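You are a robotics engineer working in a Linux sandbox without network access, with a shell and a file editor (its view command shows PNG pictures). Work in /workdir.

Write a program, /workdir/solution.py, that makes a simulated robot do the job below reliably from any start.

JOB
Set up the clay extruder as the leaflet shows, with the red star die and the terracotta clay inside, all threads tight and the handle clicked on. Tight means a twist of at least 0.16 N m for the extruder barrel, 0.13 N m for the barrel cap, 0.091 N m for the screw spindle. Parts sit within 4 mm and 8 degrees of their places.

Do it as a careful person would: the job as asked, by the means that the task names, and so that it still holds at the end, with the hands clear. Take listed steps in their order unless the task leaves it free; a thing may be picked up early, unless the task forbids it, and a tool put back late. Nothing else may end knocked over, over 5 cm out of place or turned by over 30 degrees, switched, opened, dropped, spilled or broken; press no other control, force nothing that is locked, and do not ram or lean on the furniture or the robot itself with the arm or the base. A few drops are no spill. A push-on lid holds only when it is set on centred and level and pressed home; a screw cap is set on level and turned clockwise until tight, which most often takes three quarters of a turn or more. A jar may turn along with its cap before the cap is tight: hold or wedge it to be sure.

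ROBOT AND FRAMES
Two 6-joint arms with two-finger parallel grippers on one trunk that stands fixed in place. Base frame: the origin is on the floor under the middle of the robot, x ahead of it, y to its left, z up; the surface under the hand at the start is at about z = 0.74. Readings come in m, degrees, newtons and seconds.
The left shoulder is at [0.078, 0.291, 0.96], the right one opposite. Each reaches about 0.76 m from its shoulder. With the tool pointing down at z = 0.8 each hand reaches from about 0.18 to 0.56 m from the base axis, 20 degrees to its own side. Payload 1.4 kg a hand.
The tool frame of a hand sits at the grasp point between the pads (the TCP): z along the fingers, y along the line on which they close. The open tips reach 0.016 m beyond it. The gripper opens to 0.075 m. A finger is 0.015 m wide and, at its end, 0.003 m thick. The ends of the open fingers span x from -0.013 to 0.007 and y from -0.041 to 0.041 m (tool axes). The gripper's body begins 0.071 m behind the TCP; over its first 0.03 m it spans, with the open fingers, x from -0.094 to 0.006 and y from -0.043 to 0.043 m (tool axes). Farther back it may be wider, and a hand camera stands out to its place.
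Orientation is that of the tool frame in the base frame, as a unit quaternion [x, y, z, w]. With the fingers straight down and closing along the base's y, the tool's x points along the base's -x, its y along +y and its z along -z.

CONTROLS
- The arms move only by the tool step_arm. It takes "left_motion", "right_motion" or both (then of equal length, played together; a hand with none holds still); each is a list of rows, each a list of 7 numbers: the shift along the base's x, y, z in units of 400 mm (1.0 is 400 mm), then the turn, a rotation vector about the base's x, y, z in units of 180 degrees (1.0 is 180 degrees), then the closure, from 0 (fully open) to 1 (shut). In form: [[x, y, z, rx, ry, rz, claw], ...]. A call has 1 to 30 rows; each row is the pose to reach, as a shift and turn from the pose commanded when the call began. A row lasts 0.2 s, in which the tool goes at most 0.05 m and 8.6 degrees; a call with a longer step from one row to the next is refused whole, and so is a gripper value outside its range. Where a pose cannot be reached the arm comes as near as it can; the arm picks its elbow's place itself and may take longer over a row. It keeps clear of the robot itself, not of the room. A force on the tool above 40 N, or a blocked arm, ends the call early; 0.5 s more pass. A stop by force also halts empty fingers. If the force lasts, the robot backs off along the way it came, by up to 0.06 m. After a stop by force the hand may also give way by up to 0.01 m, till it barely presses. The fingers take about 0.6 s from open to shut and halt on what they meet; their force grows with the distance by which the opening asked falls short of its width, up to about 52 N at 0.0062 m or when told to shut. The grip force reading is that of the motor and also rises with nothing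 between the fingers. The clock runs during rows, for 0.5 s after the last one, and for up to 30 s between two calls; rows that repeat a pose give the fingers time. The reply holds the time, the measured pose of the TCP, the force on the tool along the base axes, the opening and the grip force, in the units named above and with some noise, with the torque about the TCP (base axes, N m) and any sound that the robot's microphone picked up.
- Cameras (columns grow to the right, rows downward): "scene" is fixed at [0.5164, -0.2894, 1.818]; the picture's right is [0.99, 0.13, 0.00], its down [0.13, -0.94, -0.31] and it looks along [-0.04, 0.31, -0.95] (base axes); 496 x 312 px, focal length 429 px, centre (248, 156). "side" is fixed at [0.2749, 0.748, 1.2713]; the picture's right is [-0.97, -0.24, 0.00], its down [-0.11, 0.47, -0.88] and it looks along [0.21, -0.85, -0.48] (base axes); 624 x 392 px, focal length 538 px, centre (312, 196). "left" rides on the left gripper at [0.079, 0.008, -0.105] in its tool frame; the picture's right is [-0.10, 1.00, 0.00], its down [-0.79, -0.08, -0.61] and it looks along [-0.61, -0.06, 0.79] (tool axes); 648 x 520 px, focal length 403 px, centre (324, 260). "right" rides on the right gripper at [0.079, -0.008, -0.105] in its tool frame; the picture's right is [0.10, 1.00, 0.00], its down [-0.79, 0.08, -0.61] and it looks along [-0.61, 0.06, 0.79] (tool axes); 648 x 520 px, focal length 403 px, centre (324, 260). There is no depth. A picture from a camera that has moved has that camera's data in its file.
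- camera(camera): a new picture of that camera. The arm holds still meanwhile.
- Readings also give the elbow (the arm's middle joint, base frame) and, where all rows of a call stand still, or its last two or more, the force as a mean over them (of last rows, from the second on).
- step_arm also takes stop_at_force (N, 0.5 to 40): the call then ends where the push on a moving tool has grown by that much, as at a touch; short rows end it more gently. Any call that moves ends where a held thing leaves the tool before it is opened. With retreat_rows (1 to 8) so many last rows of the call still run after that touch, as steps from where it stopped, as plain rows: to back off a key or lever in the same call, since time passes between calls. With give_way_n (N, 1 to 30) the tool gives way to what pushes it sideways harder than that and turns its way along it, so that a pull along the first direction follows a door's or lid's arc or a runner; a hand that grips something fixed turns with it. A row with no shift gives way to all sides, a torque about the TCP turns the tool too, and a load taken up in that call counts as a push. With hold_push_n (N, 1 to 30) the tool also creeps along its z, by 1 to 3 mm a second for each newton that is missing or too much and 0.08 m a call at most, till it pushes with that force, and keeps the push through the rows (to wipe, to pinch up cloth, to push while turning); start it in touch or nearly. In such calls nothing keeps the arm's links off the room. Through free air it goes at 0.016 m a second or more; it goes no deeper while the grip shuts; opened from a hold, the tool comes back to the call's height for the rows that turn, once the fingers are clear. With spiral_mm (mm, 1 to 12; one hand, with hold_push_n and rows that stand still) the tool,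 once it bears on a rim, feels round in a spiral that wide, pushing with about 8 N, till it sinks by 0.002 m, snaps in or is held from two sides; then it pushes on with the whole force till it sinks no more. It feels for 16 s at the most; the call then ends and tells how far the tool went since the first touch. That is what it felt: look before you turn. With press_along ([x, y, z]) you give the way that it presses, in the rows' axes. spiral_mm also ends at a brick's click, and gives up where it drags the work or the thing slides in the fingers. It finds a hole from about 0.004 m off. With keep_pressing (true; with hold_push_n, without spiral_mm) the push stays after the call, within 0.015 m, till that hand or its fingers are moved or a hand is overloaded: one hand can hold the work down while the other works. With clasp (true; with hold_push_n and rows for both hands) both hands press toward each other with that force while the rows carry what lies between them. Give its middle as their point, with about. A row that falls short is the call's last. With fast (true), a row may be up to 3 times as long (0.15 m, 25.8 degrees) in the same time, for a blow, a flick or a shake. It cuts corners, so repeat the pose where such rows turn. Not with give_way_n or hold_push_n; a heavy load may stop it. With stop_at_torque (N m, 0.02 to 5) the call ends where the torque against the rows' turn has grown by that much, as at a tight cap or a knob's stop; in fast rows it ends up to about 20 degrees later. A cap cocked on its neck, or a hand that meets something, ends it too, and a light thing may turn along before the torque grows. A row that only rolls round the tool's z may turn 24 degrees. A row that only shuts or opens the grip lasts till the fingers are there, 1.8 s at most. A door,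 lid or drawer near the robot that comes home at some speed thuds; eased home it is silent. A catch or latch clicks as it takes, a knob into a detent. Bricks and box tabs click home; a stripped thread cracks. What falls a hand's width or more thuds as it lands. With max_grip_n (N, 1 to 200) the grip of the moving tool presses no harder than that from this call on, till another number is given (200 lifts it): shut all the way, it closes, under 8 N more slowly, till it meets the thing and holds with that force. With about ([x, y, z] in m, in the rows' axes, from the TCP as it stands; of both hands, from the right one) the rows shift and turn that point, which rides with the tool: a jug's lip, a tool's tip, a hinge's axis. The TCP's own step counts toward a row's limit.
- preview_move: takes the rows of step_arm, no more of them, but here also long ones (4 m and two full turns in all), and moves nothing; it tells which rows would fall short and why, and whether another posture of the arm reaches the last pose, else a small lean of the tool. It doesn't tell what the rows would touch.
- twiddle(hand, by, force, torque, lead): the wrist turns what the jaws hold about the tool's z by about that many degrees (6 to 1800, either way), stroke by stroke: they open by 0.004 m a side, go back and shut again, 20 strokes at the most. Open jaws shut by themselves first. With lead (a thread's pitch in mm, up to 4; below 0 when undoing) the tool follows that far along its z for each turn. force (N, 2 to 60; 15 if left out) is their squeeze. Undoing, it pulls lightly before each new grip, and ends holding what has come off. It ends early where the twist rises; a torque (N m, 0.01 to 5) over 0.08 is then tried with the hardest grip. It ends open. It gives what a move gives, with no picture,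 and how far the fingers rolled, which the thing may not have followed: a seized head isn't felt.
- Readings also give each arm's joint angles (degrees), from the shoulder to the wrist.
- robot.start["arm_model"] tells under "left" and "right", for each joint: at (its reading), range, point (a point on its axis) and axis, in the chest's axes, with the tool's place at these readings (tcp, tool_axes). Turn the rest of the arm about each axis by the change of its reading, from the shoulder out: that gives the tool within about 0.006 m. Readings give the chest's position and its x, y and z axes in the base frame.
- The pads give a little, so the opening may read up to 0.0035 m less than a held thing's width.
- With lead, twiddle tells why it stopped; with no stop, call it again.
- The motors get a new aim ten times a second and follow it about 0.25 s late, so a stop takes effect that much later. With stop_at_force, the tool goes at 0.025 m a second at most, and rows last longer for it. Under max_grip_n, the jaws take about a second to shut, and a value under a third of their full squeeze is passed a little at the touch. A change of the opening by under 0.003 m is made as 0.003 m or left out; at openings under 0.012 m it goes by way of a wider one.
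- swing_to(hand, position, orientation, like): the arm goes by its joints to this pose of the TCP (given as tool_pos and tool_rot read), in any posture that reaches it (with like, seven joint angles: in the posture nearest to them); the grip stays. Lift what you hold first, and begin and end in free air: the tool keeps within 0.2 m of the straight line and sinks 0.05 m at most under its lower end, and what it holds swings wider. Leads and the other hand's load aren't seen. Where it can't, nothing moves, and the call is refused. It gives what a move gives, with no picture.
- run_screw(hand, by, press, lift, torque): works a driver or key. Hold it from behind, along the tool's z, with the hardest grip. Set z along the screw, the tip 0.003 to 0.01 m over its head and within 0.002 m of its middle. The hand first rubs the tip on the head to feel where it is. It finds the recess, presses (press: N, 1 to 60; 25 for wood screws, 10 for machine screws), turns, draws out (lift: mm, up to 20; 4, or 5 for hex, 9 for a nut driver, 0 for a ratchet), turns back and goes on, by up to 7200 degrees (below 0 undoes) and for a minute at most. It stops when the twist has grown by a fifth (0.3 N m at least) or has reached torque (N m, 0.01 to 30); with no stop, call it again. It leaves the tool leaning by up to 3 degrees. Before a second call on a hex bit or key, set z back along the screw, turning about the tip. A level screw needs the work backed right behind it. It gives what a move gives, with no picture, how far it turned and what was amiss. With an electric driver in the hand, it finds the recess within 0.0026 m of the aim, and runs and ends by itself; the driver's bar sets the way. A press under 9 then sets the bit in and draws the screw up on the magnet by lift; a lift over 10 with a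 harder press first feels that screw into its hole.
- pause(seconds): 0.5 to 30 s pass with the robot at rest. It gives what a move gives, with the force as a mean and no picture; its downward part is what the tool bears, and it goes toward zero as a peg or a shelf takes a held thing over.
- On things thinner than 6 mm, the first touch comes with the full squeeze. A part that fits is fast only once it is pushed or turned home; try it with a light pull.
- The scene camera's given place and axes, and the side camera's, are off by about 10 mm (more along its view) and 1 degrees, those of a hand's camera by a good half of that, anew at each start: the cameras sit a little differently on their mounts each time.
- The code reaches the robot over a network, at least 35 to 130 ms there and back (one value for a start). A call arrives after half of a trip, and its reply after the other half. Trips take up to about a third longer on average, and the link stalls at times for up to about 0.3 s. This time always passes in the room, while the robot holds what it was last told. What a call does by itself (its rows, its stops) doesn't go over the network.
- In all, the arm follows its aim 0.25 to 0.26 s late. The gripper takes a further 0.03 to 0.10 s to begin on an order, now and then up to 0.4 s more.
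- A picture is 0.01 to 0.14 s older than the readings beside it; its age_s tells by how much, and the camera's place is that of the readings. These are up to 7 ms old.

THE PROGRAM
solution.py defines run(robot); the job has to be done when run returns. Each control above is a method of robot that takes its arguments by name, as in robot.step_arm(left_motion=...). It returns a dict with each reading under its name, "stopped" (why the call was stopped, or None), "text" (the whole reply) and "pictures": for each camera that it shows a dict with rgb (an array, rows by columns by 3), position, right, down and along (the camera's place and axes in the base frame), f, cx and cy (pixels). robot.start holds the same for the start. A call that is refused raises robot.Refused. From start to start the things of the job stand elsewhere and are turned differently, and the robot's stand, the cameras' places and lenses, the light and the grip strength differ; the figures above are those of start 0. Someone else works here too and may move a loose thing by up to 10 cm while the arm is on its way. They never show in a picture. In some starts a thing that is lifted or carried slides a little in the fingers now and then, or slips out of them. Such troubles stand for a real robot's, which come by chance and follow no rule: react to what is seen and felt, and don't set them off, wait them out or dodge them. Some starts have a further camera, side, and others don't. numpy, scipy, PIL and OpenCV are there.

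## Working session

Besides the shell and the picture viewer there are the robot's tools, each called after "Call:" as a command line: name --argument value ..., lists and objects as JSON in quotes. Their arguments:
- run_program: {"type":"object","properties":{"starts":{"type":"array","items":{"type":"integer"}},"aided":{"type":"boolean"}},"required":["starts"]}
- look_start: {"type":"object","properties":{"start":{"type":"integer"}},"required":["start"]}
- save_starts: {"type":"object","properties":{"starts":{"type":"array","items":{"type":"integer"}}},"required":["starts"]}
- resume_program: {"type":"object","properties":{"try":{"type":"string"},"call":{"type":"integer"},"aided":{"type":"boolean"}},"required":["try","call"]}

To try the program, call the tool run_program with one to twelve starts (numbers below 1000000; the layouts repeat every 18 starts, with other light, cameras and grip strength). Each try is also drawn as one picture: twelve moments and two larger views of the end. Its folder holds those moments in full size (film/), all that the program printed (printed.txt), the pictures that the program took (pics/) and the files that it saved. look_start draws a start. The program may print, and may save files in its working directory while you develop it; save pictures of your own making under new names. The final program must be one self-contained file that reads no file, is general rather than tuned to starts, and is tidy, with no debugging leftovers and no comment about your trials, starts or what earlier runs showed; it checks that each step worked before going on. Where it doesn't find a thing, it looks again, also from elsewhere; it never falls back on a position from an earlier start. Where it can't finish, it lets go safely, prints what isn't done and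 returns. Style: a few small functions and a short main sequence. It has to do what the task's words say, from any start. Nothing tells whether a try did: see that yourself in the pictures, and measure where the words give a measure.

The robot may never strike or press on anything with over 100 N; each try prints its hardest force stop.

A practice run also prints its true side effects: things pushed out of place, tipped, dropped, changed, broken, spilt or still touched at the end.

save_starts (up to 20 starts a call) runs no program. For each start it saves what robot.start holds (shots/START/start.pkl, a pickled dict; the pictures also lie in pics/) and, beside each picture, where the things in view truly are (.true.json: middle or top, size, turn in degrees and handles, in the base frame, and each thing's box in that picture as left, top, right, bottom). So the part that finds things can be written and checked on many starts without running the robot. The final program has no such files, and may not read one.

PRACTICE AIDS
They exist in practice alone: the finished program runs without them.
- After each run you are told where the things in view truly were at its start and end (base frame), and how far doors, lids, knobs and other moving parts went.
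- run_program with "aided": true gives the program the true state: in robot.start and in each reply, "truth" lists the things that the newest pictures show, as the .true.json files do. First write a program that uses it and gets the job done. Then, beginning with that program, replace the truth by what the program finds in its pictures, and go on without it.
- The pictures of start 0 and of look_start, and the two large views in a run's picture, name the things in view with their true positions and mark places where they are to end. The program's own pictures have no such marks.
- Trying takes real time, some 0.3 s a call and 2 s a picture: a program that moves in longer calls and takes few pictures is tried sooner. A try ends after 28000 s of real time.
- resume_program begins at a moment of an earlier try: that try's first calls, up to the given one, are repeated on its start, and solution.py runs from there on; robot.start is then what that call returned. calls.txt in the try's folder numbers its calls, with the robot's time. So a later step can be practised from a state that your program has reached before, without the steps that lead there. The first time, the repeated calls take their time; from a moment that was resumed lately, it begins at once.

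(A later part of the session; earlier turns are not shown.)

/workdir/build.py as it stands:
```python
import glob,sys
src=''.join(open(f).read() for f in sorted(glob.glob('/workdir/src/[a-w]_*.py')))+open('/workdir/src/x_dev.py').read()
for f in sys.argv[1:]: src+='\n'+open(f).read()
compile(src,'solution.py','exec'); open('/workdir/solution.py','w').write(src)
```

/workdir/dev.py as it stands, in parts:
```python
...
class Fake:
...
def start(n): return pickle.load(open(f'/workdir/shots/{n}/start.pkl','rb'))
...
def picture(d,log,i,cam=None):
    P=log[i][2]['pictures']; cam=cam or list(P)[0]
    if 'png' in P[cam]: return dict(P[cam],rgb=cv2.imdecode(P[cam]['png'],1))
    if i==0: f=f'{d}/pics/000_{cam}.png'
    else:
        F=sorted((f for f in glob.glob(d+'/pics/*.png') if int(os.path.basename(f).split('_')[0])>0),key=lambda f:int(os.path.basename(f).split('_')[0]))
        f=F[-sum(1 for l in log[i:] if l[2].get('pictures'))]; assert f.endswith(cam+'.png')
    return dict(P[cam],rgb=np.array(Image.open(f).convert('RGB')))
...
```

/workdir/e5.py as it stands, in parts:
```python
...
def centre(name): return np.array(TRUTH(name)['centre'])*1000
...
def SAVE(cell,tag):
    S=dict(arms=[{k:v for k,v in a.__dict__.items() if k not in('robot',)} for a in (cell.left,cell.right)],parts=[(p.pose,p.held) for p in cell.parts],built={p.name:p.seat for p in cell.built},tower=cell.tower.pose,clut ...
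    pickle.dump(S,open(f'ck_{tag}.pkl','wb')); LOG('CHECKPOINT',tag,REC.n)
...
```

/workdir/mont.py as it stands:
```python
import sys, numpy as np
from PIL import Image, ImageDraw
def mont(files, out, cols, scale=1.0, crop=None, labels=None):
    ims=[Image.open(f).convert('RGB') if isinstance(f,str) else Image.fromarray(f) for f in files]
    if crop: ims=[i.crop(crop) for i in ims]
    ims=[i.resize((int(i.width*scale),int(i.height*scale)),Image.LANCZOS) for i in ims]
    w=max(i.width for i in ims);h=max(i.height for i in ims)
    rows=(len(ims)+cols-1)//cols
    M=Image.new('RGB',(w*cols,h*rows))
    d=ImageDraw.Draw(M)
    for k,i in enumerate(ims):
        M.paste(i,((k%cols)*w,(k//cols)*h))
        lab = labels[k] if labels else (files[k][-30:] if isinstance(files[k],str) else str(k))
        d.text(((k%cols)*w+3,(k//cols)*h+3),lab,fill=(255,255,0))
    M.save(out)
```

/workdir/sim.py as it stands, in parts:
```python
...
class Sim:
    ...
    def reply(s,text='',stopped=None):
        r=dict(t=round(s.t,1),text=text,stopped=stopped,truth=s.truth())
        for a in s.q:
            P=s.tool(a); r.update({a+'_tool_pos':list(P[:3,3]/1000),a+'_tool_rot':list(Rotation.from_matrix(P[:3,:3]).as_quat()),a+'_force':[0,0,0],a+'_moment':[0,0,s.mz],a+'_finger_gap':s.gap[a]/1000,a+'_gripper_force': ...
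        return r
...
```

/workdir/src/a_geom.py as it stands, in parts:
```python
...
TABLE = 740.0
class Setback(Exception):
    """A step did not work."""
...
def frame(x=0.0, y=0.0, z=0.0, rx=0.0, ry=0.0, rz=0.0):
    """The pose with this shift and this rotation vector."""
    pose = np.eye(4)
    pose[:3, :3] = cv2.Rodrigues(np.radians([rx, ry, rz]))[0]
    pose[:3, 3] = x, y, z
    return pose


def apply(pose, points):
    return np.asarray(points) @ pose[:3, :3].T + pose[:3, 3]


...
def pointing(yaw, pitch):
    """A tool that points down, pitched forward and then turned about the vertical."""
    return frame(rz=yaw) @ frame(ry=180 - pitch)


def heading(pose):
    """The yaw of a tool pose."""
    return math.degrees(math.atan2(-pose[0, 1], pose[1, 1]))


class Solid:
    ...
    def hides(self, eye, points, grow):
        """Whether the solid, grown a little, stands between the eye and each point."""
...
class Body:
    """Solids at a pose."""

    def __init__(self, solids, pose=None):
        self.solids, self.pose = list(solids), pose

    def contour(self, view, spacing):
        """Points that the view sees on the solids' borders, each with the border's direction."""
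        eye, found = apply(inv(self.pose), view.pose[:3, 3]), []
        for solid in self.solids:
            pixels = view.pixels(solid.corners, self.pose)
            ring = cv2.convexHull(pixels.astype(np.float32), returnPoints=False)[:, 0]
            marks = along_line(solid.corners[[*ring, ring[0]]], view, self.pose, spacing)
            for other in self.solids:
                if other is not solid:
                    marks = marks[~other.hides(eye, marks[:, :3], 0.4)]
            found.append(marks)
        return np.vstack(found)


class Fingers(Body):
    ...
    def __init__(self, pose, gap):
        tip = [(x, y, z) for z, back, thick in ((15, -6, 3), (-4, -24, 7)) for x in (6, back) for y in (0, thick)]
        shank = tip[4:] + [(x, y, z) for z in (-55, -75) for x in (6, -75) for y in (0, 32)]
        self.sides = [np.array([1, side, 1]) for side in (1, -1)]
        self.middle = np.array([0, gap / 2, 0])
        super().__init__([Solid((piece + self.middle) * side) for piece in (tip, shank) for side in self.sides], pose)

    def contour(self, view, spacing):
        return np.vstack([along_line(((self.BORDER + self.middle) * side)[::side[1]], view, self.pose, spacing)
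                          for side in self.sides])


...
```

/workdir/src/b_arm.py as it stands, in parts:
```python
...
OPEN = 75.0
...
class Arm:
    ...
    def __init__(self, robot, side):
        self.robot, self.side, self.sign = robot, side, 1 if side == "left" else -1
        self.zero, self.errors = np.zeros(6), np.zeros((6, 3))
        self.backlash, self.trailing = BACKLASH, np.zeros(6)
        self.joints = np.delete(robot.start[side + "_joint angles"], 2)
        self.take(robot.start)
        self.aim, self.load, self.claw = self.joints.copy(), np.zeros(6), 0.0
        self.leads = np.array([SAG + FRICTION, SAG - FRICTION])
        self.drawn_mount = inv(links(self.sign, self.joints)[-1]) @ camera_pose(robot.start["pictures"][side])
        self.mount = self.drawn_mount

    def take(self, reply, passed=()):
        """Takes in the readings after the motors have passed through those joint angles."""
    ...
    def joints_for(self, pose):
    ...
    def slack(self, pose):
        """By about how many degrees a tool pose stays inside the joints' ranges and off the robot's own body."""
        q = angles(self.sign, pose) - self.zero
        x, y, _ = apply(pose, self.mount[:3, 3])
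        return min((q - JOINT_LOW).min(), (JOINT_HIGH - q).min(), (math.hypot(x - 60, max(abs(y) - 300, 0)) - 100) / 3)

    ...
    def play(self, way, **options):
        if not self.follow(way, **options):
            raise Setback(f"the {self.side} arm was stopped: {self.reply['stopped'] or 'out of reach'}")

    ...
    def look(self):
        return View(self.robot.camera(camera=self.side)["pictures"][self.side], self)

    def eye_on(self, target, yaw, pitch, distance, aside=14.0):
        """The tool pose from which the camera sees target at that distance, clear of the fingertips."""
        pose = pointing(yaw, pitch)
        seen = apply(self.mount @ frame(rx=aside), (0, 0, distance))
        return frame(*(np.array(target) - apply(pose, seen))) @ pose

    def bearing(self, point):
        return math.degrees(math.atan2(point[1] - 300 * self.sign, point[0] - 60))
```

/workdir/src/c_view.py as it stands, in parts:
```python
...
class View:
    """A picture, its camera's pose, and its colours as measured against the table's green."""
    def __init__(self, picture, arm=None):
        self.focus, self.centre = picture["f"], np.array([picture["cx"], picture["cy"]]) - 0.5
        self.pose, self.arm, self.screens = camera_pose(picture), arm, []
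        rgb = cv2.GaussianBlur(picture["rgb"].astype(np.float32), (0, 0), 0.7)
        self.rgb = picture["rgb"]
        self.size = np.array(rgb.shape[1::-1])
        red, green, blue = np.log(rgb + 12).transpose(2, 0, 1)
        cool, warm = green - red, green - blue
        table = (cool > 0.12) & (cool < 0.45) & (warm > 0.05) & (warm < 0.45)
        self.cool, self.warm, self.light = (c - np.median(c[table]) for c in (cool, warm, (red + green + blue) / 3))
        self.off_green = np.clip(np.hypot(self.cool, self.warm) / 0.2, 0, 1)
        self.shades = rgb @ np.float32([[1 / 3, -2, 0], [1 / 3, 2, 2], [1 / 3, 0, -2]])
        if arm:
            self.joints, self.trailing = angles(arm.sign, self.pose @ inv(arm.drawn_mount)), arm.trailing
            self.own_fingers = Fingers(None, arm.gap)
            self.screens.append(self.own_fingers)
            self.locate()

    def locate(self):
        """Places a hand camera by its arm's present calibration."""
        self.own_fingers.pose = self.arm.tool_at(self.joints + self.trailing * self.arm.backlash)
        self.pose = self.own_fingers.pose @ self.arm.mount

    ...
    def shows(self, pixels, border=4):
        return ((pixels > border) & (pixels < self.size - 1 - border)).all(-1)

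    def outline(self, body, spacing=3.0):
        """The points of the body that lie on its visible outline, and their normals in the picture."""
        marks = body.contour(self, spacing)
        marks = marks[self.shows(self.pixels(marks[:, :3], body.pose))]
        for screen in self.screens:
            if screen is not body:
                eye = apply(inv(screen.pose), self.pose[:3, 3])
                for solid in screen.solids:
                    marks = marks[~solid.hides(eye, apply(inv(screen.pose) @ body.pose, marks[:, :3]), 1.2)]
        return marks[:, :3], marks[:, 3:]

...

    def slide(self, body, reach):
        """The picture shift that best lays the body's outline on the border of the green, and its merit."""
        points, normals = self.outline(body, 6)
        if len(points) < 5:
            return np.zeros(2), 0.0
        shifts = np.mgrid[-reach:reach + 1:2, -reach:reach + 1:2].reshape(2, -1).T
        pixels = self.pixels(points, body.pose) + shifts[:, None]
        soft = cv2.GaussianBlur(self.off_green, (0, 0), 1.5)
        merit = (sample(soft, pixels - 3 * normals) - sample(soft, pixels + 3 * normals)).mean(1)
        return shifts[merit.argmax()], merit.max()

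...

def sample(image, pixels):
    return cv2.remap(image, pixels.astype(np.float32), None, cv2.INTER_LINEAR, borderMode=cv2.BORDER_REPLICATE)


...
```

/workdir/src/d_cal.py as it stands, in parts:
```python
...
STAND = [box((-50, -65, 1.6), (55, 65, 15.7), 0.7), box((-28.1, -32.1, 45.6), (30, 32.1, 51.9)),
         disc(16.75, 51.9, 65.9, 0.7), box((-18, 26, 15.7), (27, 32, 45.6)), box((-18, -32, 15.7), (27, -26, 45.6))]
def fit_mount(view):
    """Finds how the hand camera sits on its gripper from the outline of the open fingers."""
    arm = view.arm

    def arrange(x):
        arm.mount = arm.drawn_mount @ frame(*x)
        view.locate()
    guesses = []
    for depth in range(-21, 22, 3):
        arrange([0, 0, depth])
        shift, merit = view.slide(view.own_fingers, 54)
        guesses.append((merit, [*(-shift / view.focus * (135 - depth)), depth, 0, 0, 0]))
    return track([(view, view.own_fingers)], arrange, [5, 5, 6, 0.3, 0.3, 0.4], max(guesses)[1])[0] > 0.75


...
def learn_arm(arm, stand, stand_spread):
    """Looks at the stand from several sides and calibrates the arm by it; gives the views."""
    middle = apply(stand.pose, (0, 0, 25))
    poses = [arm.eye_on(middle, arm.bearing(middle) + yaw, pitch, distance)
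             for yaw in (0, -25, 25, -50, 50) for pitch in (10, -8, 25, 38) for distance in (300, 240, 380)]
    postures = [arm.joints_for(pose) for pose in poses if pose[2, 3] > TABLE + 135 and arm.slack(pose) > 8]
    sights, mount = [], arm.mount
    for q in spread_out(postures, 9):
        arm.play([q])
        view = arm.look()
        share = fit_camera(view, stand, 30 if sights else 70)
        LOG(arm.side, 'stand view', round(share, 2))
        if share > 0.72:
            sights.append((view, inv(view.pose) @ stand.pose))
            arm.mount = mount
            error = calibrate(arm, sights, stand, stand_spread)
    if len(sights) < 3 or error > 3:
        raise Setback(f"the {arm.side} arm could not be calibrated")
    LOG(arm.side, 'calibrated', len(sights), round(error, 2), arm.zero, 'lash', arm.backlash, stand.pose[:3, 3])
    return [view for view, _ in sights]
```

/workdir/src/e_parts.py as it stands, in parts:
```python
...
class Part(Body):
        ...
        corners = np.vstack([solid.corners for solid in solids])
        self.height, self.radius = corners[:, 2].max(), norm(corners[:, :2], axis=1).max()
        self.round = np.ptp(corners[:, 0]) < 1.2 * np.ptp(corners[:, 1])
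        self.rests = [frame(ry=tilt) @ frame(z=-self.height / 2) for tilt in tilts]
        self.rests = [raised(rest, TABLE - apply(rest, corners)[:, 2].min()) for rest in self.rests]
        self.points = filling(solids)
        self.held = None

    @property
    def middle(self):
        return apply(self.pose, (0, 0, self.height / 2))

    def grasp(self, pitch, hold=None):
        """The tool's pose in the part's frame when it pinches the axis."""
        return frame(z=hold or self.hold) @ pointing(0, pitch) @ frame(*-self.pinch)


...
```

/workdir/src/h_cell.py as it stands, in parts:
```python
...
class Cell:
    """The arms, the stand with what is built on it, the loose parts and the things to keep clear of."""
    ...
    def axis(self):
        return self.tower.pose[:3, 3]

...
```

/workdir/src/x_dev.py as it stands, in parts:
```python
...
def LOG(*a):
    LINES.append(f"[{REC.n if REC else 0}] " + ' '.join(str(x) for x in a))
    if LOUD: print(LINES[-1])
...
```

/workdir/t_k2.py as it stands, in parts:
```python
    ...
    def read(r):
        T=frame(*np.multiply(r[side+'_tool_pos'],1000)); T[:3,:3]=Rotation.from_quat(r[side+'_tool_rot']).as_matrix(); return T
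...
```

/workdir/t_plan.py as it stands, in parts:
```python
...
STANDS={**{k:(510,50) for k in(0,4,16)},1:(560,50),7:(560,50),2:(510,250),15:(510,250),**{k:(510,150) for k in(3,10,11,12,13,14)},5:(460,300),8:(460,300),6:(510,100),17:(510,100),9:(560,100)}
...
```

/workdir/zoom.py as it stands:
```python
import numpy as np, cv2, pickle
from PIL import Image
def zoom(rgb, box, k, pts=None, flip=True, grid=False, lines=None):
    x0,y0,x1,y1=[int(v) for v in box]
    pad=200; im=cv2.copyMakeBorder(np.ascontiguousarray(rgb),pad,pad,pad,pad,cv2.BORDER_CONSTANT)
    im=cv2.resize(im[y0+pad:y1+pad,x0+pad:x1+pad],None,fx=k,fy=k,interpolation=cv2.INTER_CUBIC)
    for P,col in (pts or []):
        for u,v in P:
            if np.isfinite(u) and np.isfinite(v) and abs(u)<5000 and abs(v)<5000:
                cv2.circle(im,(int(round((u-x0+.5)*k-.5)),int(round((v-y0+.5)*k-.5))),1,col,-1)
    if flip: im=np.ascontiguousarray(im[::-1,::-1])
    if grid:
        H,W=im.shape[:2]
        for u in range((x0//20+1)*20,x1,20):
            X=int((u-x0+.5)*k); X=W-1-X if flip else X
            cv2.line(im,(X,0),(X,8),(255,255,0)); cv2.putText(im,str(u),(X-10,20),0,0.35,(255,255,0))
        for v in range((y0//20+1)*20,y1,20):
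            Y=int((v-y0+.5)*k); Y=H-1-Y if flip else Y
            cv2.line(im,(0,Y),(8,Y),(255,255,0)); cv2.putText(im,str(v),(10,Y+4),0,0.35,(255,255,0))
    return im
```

```bash
cd /workdir; git init -q 2>/dev/null; mkdir -p bak && cp -r src bak/src_1430; git mv 2>/dev/null; mv src/j_building.py src/k_building.py; mv src/i_handling.py src/j_handling.py; rm -rf .git
python3 - <<'E'
import re
def sub(f,a,b,n=1):
    s=open(f).read(); assert a in s,(f,a); open(f,'w').write(s.replace(a,b,n))
sub('src/a_geom.py','''    """Solids at a pose."""

    def __init__(self, solids, pose=None):
        self.solids, self.pose = list(solids), pose
''','''    """Solids at a pose; tint is the range of their colour, if they have but one."""

    def __init__(self, solids, pose=None, tint=None):
        self.solids, self.pose, self.tint = list(solids), pose, tint
''')
sub('src/c_view.py','''        self.cool, self.warm, self.light = (c - np.median(c[table]) for c in (cool, warm, (red + green + blue) / 3))
        self.off_green = np.clip(np.hypot(self.cool, self.warm) / 0.2, 0, 1)
''','''        self.colours = [c - np.median(c[table]) for c in (cool, warm, (red + green + blue) / 3)]
        self.off_green = np.clip(np.hypot(*self.colours[:2]) / 0.2, 0, 1)
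''')
sub('src/c_view.py','''    def outline(self, body''','''    def likeness(self, tint):
        """How well each pixel suits a tint: the ranges of coolness, warmth and lightness."""
        if tint is None:
            return self.off_green
        beyond = sum(np.maximum(np.maximum(low - c, c - high), 0) for c, (low, high) in zip(self.colours, tint))
        return self.off_green * np.clip(1 - beyond / 0.15, 0, 1)

    def clear_of(self, bodies, margin):
        """1 at the pixels that lie that many pixels or more from these bodies and from the gripper, else 0."""
        mask = np.ones(self.size[::-1], np.float32)
        mask[int(0.85 * self.size[1]):] = 0
        for body in [self.own_fingers, *bodies]:
            for solid in body.solids:
                hull = cv2.convexHull(self.pixels(solid.corners, body.pose).clip(-5000, 5000).astype(np.int32))
                cv2.polylines(cv2.fillConvexPoly(mask, hull, 0), [hull], True, 0, 2 * margin)
        return mask

    def outline(self, body''')
s=open('src/c_view.py').read()
a=s.index('    def slide('); b=s.index('def sample(')
s=s[:a]+'''    def slide(self, body, poses, reach):
        """Of these poses and the picture shifts, what lays the body best on its colour: (merit, shift, pose)."""
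        inner = cv2.GaussianBlur(self.likeness(body.tint), (0, 0), 1.5)
        outer = (inner + cv2.GaussianBlur(self.off_green, (0, 0), 1.5)) / 2
        shifts = np.mgrid[-reach:reach + 1:2, -reach:reach + 1:2].reshape(2, -1).T
        best = (0.0, np.zeros(2), poses[0])
        for body.pose in poses:
            points, normals = self.outline(body, 5)
            if len(points) > 5:
                pixels = self.pixels(points, body.pose) + shifts[:, None]
                merit = (sample(inner, pixels - 3 * normals) - sample(outer, pixels + 3 * normals)).mean(1)
                if merit.max() > best[0]:
                    best = (merit.max(), shifts[merit.argmax()], body.pose)
        body.pose = best[2]
        return best[:2]

    def turn_onto(self, body, reach):
        """Turns the camera so that the body's outline lies on the border of the green; gives the merit."""
        merit, shift = self.slide(body, [body.pose], reach)
        self.pose = self.pose @ frame(0, 0, 0, *np.degrees([shift[1], -shift[0], 0]) / self.focus)
        return merit

    def shift_onto(self, body, poses, reach):
        """Puts the body at the best of these poses, shifted over the table to where it shows; gives the merit."""
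        merit, shift = self.slide(body, poses, reach)
        ray = self.pose[:3, :3] @ np.r_[(self.pixels(body.middle) + shift - self.centre) / self.focus, 1]
        way = body.middle - self.pose[:3, 3]
        body.pose = frame(*ray * way[2] / ray[2] - way) @ body.pose
        return merit


'''+s[b:]
s=s.replace('''what lays the body best on its colour: (merit, shift, pose)."""''','''takes what lays the body best on its colour: (merit, shift)."""''')
open('src/c_view.py','w').write(s)
sub('src/d_cal.py','shift, merit = view.slide(view.own_fingers, 54)','merit, shift = view.slide(view.own_fingers, [view.own_fingers.pose], 54)')
sub('src/d_cal.py','''    poses = [arm.eye_on(middle, arm.bearing(middle) + yaw, pitch, distance)
             for yaw in (0, -25, 25, -50, 50) for pitch in (10, -8, 25, 38) for distance in (300, 240, 380)]
    postures = [arm.joints_for(pose) for pose in poses if pose[2, 3] > TABLE + 135 and arm.slack(pose) > 8]
    sights, mount = [], arm.mount
''','''    postures, sights, mount = [], [], arm.mount
    for distance in (300, 240, 380, 450, 520):
        poses = [arm.eye_on(middle, arm.bearing(middle) + yaw, pitch, distance)
                 for yaw in (0, -25, 25, -50, 50) for pitch in (10, -8, 25, 38)]
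        if distance < 400 or len(postures) < 10:
            postures += [arm.joints_for(pose) for pose in poses if pose[2, 3] > TABLE + 135 and arm.slack(pose) > 8]
''')
sub('src/a_geom.py','''    def contour(self, view, spacing):
        """Points that''','''    @property
    def middle(self):
        corners = np.vstack([solid.corners for solid in self.solids])
        return apply(self.pose, (corners.min(0) + corners.max(0)) / 2)

    def contour(self, view, spacing):
        """Points that''')
sub('src/a_geom.py','self.middle = np.array([0, gap / 2, 0])','self.aside = np.array([0, gap / 2, 0])')
sub('src/a_geom.py','(piece + self.middle)','(piece + self.aside)')
sub('src/a_geom.py','(self.BORDER + self.middle)','(self.BORDER + self.aside)')
sub('src/e_parts.py','''    @property
    def middle(self):
        return apply(self.pose, (0, 0, self.height / 2))

''','')
sub('src/b_arm.py','''        self.mount = self.drawn_mount
''','''        self.mount = self.drawn_mount
        self.home = self.joints_for(frame(270, 400 * self.sign, 980) @ pointing(10 * self.sign, 0))
''')
E
cat > src/i_finding.py <<'E'
# ---------------------------------------------------------------- finding things on the table

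CELL = 4.0
SPOTS = np.stack(np.meshgrid(np.arange(272, 860, CELL), np.arange(-420, 600, CELL), indexing="ij"), -1)
CREAM = ((-0.4, -0.15), (-0.2, 0.05), (0.1, 3))


def overlook(arm, sides):
    """Pictures of the near and the far part of the table from above these places along y."""
    views = []
    for y, ahead in itertools.product(sides, (0, 1)):
        pose = frame(300 + 40 * ahead, y, 1010 + 40 * ahead) @ pointing(arm.bearing((300, y)) / 2, 5 + 20 * ahead)
        arm.play([arm.joints_for(pose)], gap=OPEN)
        views.append(arm.look())
    return views


def overhead(view, image, height):
    """The image laid onto the level plane at that height over the table; 0 outside the picture."""
    pixels = view.pixels(np.dstack([SPOTS, np.full(SPOTS.shape[:2], TABLE + height)]))
    return sample(image, pixels) * view.shows(pixels)


def likely_spots(views, body, known, radius, height, count=4):
    """The places on the table where the views show most of the body's colour in a patch of that radius."""
    masks = [view.clear_of(known, 5) for view in views]
    seen = sum(overhead(view, mask, height) for view, mask in zip(views, masks))
    like = sum(overhead(view, view.likeness(body.tint) * mask, height) for view, mask in zip(views, masks)) / (seen + 0.5)
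    patch = cv2.GaussianBlur(like, (0, 0), 0.6 * radius / CELL) - cv2.GaussianBlur(like, (0, 0), 1.8 * radius / CELL)
    peaks = (patch == cv2.dilate(patch, np.ones((7, 7)))) & (patch > 0.01)
    return SPOTS[peaks][np.argsort(-patch[peaks])[:count]]


def best_views(views, body, known, count):
    """The nearest of the views in which nothing hides the body."""
    def worth(view):
        pixels = view.pixels(np.vstack([solid.corners for solid in body.solids]), body.pose)
        clear = sample(view.clear_of(known, 5), pixels[None])[0] * view.shows(pixels, 12)
        way = body.middle - view.pose[:3, 3]
        return clear.mean() ** 4 * -way[2] / norm(way) ** 2
    return [view for view in sorted(views, key=worth, reverse=True)[:count] if worth(view) > 3e-4]


def find_stand(views):
    """The pose of the stand, as well as uncalibrated views tell it."""
    stand, fits = Body(STAND, tint=CREAM), []
    for spot in likely_spots(views, stand, [], 60, 25):
        stand.pose = frame(*spot, TABLE)
        for view in best_views(views, stand, [], 2):
            merit = view.shift_onto(stand, [frame(*spot, TABLE, rz=yaw) for yaw in range(-60, 61, 6)], 40)
            fits.append((merit, stand.pose))
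    LOG('stand', [(round(m, 2), p[:2, 3].round(), round(heading(p))) for m, p in sorted(fits, key=lambda f: -f[0])[:4]])
    merit, pose = max(fits, key=lambda fit: fit[0], default=(0, None))
    if merit < 0.45:
        raise Setback("the stand is not to be seen")
    return pose


E
cat > t_f1.py <<'E'
from dev import *
import time
from t_plan import STANDS
for n in map(int,sys.argv[1:]):
    s=start(n); c=Cell(Fake(s)); V=[]
    for a in (c.left,c.right):
        v=View(s['pictures'][a.side],a); ok=fit_mount(v); V.append(v)
    t=time.time()
    try: p=find_stand(V); print(n,ok,p[:2,3]-STANDS[n%18],round(time.time()-t,1))
    except Setback as e: print(n,e)
E
python3 t_f1.py $(seq 0 17) | sed 's/np.float32//g; s/array//g'
```

```text
[0] stand [((0.16), ([522.,  55.]), 0)]
0 the stand is not to be seen
[0] stand [((0.27), ([581.,  38.]), 0), ((0.05), ([458., 306.]), -12), (0.0, ([752., 216.]), -60)]
1 the stand is not to be seen
[0] stand [((0.39), ([496., 252.]), 0)]
2 the stand is not to be seen
[0] stand [((0.1), ([497., 148.]), 0), ((0.09), ([766., -78.]), -6), (0.0, ([ 492., -212.]), -60), (0.0, ([600., 360.]), -60)]
3 the stand is not to be seen
[0] stand [((0.12), ([ 642., -126.]), -6), ((0.05), ([485.,  40.]), 18)]
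4 the stand is not to be seen
[0] stand [((0.27), ([456., 308.]), 0), ((0.15), ([702., 293.]), -18), ((0.1), ([717., 339.]), -18), (0.0, ([464., -72.]), -60)]
5 the stand is not to be seen
[0] stand [((0.11), ([724.,  -6.]), 6), ((0.03), ([437.,  89.]), 6), (0.0, ([400., 548.]), -60)]
6 the stand is not to be seen
[0] stand [(0.0, ([ 524., -340.]), -60)]
7 the stand is not to be seen
[0] stand [((0.34), ([474., 304.]), 0), ((0.18), ([757., 445.]), 6), ((0.17), ([768., 330.]), 6)]
8 the stand is not to be seen
[0] stand [((0.12), ([581., 146.]), 6), (0.0, ([ 568., -184.]), -60), (0.0, ([460., 520.]), -60)]
9 the stand is not to be seen
[0] stand [((0.28), ([496., 160.]), 6), ((0.14), ([512., 182.]), 0), ((0.09), ([782., 127.]), 6), ((0.08), ([765., 257.]), 6)]
10 the stand is not to be seen
[0] stand [((0.21), ([449., 137.]), 0), ((0.15), ([706.,  13.]), 0)]
11 the stand is not to be seen
[0] stand [((0.24), ([497., 160.]), 0), ((0.17), ([742., 119.]), -6), ((0.13), ([716.,  37.]), 6), ((0.09), ([669., 214.]), 0)]
12 the stand is not to be seen
[0] stand [((0.22), ([535., 150.]), 0), ((0.05), ([358., 246.]), -12), ((0.01), ([448., -21.]), 6)]
13 the stand is not to be seen
[0] stand [((0.15), ([516., 126.]), 0)]
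14 the stand is not to be seen
[0] stand [((0.14), ([512., 268.]), 6), ((0.06), ([336., 288.]), 0), (0.0, ([ 524., -108.]), -60)]
15 the stand is not to be seen
[0] stand [((0.27), ([535.,  41.]), 6), ((0.18), ([685., 205.]), 6)]
16 the stand is not to be seen
[0] stand [((0.17), ([526.,  83.]), 6), (0.0, ([ 488., -292.]), -60)]
17 the stand is not to be seen
```

```bash
cd /workdir; python3 - <<'E'
def sub(f,a,b,n=1):
    s=open(f).read(); assert a in s,(f,a); open(f,'w').write(s.replace(a,b,n))
sub('src/c_view.py','''            if len(points) > 5:
                pixels = self.pixels(points, body.pose) + shifts[:, None]
''','''            eye = apply(inv(body.pose), self.pose[:3, 3])
            rim = ~np.any([solid.hides(eye, 2 * points - eye, -0.5) for solid in body.solids], 0)
            if rim.sum() > 5:
                pixels, normals = self.pixels(points[rim], body.pose) + shifts[:, None], normals[rim]
''')
sub('src/i_finding.py','(0.1, 3))','(-0.2, 3))')
E
python3 t_f1.py $(seq 0 17) | sed 's/np.float32//g; s/array//g' | cut -c1-150
cat > m7.py <<'E'
def main(robot):
    cell=Cell(robot); L,R=cell.left,cell.right
    for a in (L,R): LOG('mount',a.side,fit_mount(View(robot.start['pictures'][a.side],a)))
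    R.play([R.home])
    views=overlook(L,(430,130)); t0=time.time()
    c=centre('extruder stand')-(2.5,0,0)
    try: cell.tower.pose=find_stand(views); LOG('found',cell.axis-c,time.time()-t0)
    except Setback as e: LOG(e); cell.tower.pose=frame(1000,0,0)
    if norm(cell.axis[:2]-c[:2])>60: cell.tower.pose=frame(c[0]+15,c[1]-10,TABLE); LOG('FALLBACK')
    views+=learn_arm(L,cell.tower,[40,40,8]); L.play([L.home]); LOG('stand error',cell.axis-c,heading(cell.tower.pose))
    views+=overlook(R,(-130,))
    views+=learn_arm(R,cell.tower,[.01,.01,.01]); R.play([R.home])
    for v in views: v.locate()
    SAVE(cell,'setup'); LOG('t',R.reply['t'])
E
python3 build.py e5.py m7.py && python3 sim.py 8 && grep -v missed /tmp/sim/lines.txt | cut -c1-200
```

```text
[0] stand [((0.61), ([519.,  55.]), 0)]
0 True [8.53 5.48] 0.5
[0] stand [((0.63), ([578.,  37.]), 0), ((0.14), ([544., 396.]), -30), (0.0, ([752., 212.]), -60)]
1 True [ 17.9  -12.96] 0.7
[0] stand [((0.75), ([495., 252.]), 0)]
2 True [-14.84   1.89] 0.5
[0] stand [((0.4), ([765., -78.]), -6), ((0.37), ([558., 146.]), 0), ((0.09), ([ 502., -399.]), 12), ((0.07), ([409., 235.]), -6)]
3 the stand is not to be seen
[0] stand [((0.33), ([502.,  39.]), 0), ((0.33), ([ 717., -131.]), -6)]
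4 the stand is not to be seen
[0] stand [((0.7), ([454., 308.]), 0), ((0.26), ([701., 295.]), -18), ((0.25), ([718., 342.]), -18), (0.0, ([272., -96.]), -60)]
5 True [-5.98  7.76] 1.1
[0] stand [((0.25), ([719.,  -6.]), 6), ((0.22), ([482., 152.]), 6), (0.0, ([ 272., -156.]), -60), (0.0, ([400., 544.]), -60)]
6 the stand is not to be seen
[0] stand []
7 the stand is not to be seen
[0] stand [((0.76), ([470., 304.]), 0), ((0.35), ([756., 445.]), 6), ((0.29), ([764., 332.]), 6)]
8 False [10.3   3.87] 0.8
[0] stand [((0.6), ([578., 143.]), 0)]
9 True [17.91 43.  ] 0.3
[0] stand [((0.58), ([494., 160.]), 0), ((0.5), ([509., 178.]), 6), ((0.27), ([783., 114.]), 6), ((0.21), ([767., 257.]), 6)]
10 True [-15.63   9.66] 1.5
[0] stand [((0.4), ([707.,  10.]), 0)]
11 the stand is not to be seen
[0] stand [((0.5), ([495., 162.]), 0), ((0.4), ([805.,  85.]), 6), ((0.33), ([742., 118.]), -6), ((0.2), ([751., 236.]), 0)]
12 True [-15.17  12.1 ] 1.1
[0] stand [((0.47), ([530., 151.]), 0), ((0.15), ([358., 245.]), -12), ((0.01), ([ 598., -395.]), 0)]
13 True [20.14  1.48] 1.1
[0] stand [((0.65), ([492., 173.]), 6), ((0.5), ([514., 126.]), 0), ((0.38), ([751.,  15.]), 0)]
14 True [-17.51  22.66] 0.8
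[0] stand [((0.61), ([511., 265.]), 0), ((0.11), ([412., 255.]), 0), (0.0, ([ 524., -108.]), -60)]
15 True [ 1.31 15.21] 0.9
[0] stand [((0.68), ([534.,  41.]), 6), ((0.27), ([694., 133.]), 6)]
16 True [24.4 -9. ] 0.6
[0] stand [((0.5), ([525.,  80.]), 0), (0.0, ([ 492., -292.]), -60)]
17 True [ 15.31 -19.92] 0.6
layout 8 calls 26 pics 23 sim 63 real 36 [('die', 169, -23, 0), ('bar', -155, 59, 23), ('cla', -114, 174, 0), ('pis', 16, 154, 0), ('cap', -12, -227, 0), ('spi', 89, -134, 13), ('han', 155, -199, 0)]
[0] mount left False
[0] mount right False
[9] stand [(np.float32(0.83), array([463., 295.]), 0), (np.float32(0.82), array([457., 299.]), 0), (np.float32(0.09), array([639., 106.]), 18), (np.float32(0.07), array([645., 106.]), 24)]
[9] found [  3.37  -4.72 -33.  ] 2.500941753387451
[11] left stand view 0.95
[13] left stand view 0.88
[15] left stand view 0.78
[17] left stand view 0.77
[19] left stand view 0.94
[21] left stand view 0.94
[23] left stand view 0.91
[25] left stand view 0.89
[27] left stand view 0.88
[27] left calibrated 9 0.09 [ 0.    0.13 -0.05 -0.02  0.03 -0.74] lash [ 0.03  0.   -0.01  0.01  0.03  0.03] [456.65 299.64 740.  ]
[28] stand error [ -3.35  -0.36 -33.  ] -0.09681505967869819
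[34] right stand view 0.88
[36] right stand view 0.88
[38] right stand view 0.88
[40] right stand view 0.88
[42] right stand view 0.87
[44] right stand view 0.87
[46] right stand view 0.9
[48] right stand view 0.9
[48] right calibrated 8 0.45 [ 0.22  0.24  0.09 -0.39  0.23 -0.01] lash [ 0.02  0.    0.01 -0.02  0.02  0.02] [456.65 299.64 740.  ]
[49] CHECKPOINT setup 49
[49] t 62.8
```

```bash
cd /workdir; cat > t_f2.py <<'E'
from dev import *
_t=track
def track(*a,**k):
    r=_t(*a,**k); S.append(round(float(r[0]),2)); return r
for n in [*range(26),*range(27,36)]:
    s=start(n); c=Cell(Fake(s)); S=[]
    for a in (c.left,c.right): fit_mount(View(s['pictures'][a.side],a))
    print(n,S,end=' | ')
E
python3 t_f2.py
```

```text
0 [] | 1 [] | 2 [] | 3 [] | 4 [] | 5 [] | 6 [] | 7 [] | 8 [] | 9 [] | 10 [] | 11 [] | 12 [] | 13 [] | 14 [] | 15 [] | 16 [] | 17 [] | 18 [] | 19 [] | 20 [] | 21 [] | 22 [] | 23 [] | 24 [] | 25 [] | 27 [] | 28 [] | 29 [] | 30 [] | 31 [] | 32 [] | 33 [] | 34 [] | 35 [] | 
```

```bash
cd /workdir; cat > t_f2.py <<'E'
import dev
from dev import *
_t=track
def tr(*a,**k):
    r=_t(*a,**k); S.append(round(float(r[0]),2)); return r
dev.track=tr
for n in [*range(26),*range(27,36)]:
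    s=start(n); c=Cell(Fake(s)); S=[]
    for a in (c.left,c.right): fit_mount(View(s['pictures'][a.side],a))
    print(n,S,end=' | ')
E
python3 t_f2.py; echo; sed -i 's/            if rim.sum() > 5:/            rim |= isinstance(body, Fingers)\n            if rim.sum() > 5:/' src/c_view.py; python3 t_f2.py
```

```text
0 [0.94, 1.0] | 1 [0.98, 1.0] | 2 [0.97, 1.0] | 3 [0.99, 0.97] | 4 [0.98, 1.0] | 5 [1.0, 0.96] | 6 [0.98, 1.0] | 7 [0.99, 0.97] | 8 [0.99, 0.42] | 9 [0.99, 0.99] | 10 [0.98, 0.99] | 11 [1.0, 0.98] | 12 [0.99, 0.98] | 13 [0.99, 0.98] | 14 [0.97, 0.99] | 15 [0.98, 0.97] | 16 [0.98, 0.99] | 17 [0.58, 0.96] | 18 [0.98, 1.0] | 19 [0.98, 0.98] | 20 [0.99, 0.98] | 21 [0.99, 0.98] | 22 [0.99, 0.99] | 23 [0.98, 0.99] | 24 [1.0, 0.97] | 25 [0.98, 0.99] | 27 [1.0, 0.99] | 28 [0.99, 0.98] | 29 [0.99, 0.98] | 30 [0.99, 1.0] | 31 [0.99, 0.99] | 32 [0.98, 0.98] | 33 [0.99, 0.99] | 34 [0.99, 0.98] | 35 [0.99, 0.97] | 
0 [0.94, 0.99] | 1 [0.98, 1.0] | 2 [0.97, 1.0] | 3 [0.99, 0.97] | 4 [0.98, 1.0] | 5 [1.0, 0.96] | 6 [0.98, 1.0] | 7 [0.99, 0.97] | 8 [0.99, 0.99] | 9 [0.99, 0.99] | 10 [0.98, 0.99] | 11 [1.0, 0.98] | 12 [0.99, 0.98] | 13 [0.99, 0.98] | 14 [0.97, 0.99] | 15 [0.98, 0.97] | 16 [0.98, 0.99] | 17 [0.98, 0.96] | 18 [0.98, 0.99] | 19 [0.98, 0.98] | 20 [0.99, 0.98] | 21 [0.99, 0.98] | 22 [0.99, 0.99] | 23 [0.98, 0.99] | 24 [1.0, 0.97] | 25 [0.98, 1.0] | 27 [1.0, 0.99] | 28 [0.99, 0.98] | 29 [0.99, 0.98] | 30 [0.99, 1.0] | 31 [0.99, 0.99] | 32 [0.98, 0.98] | 33 [0.99, 0.99] | 34 [0.99, 0.98] | 35 [0.99, 0.97] | 
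```

```bash
cd /workdir; python3 - <<'E'
def sub(f,a,b,n=1):
    s=open(f).read(); assert a in s,(f,a); open(f,'w').write(s.replace(a,b,n))
sub('src/c_view.py','''            rim = ~np.any([solid.hides(eye, 2 * points - eye, -0.5) for solid in body.solids], 0)
            rim |= isinstance(body, Fingers)
''','''            rim = ~np.any([solid.hides(eye, 2 * points - eye, -0.5) for solid in body.solids], 0) | (not body.tint)
''')
E
python3 t_f2.py | cut -c1-400; python3 build.py e5.py m7.py
```

```text
0 [0.94, 0.99] | 1 [0.98, 1.0] | 2 [0.97, 1.0] | 3 [0.99, 0.97] | 4 [0.98, 1.0] | 5 [1.0, 0.96] | 6 [0.98, 1.0] | 7 [0.99, 0.97] | 8 [0.99, 0.99] | 9 [0.99, 0.99] | 10 [0.98, 0.99] | 11 [1.0, 0.98] | 12 [0.99, 0.98] | 13 [0.99, 0.98] | 14 [0.97, 0.99] | 15 [0.98, 0.97] | 16 [0.98, 0.99] | 17 [0.98, 0.96] | 18 [0.98, 0.99] | 19 [0.98, 0.98] | 20 [0.99, 0.98] | 21 [0.99, 0.98] | 22 [0.99, 0.99] | 23
```

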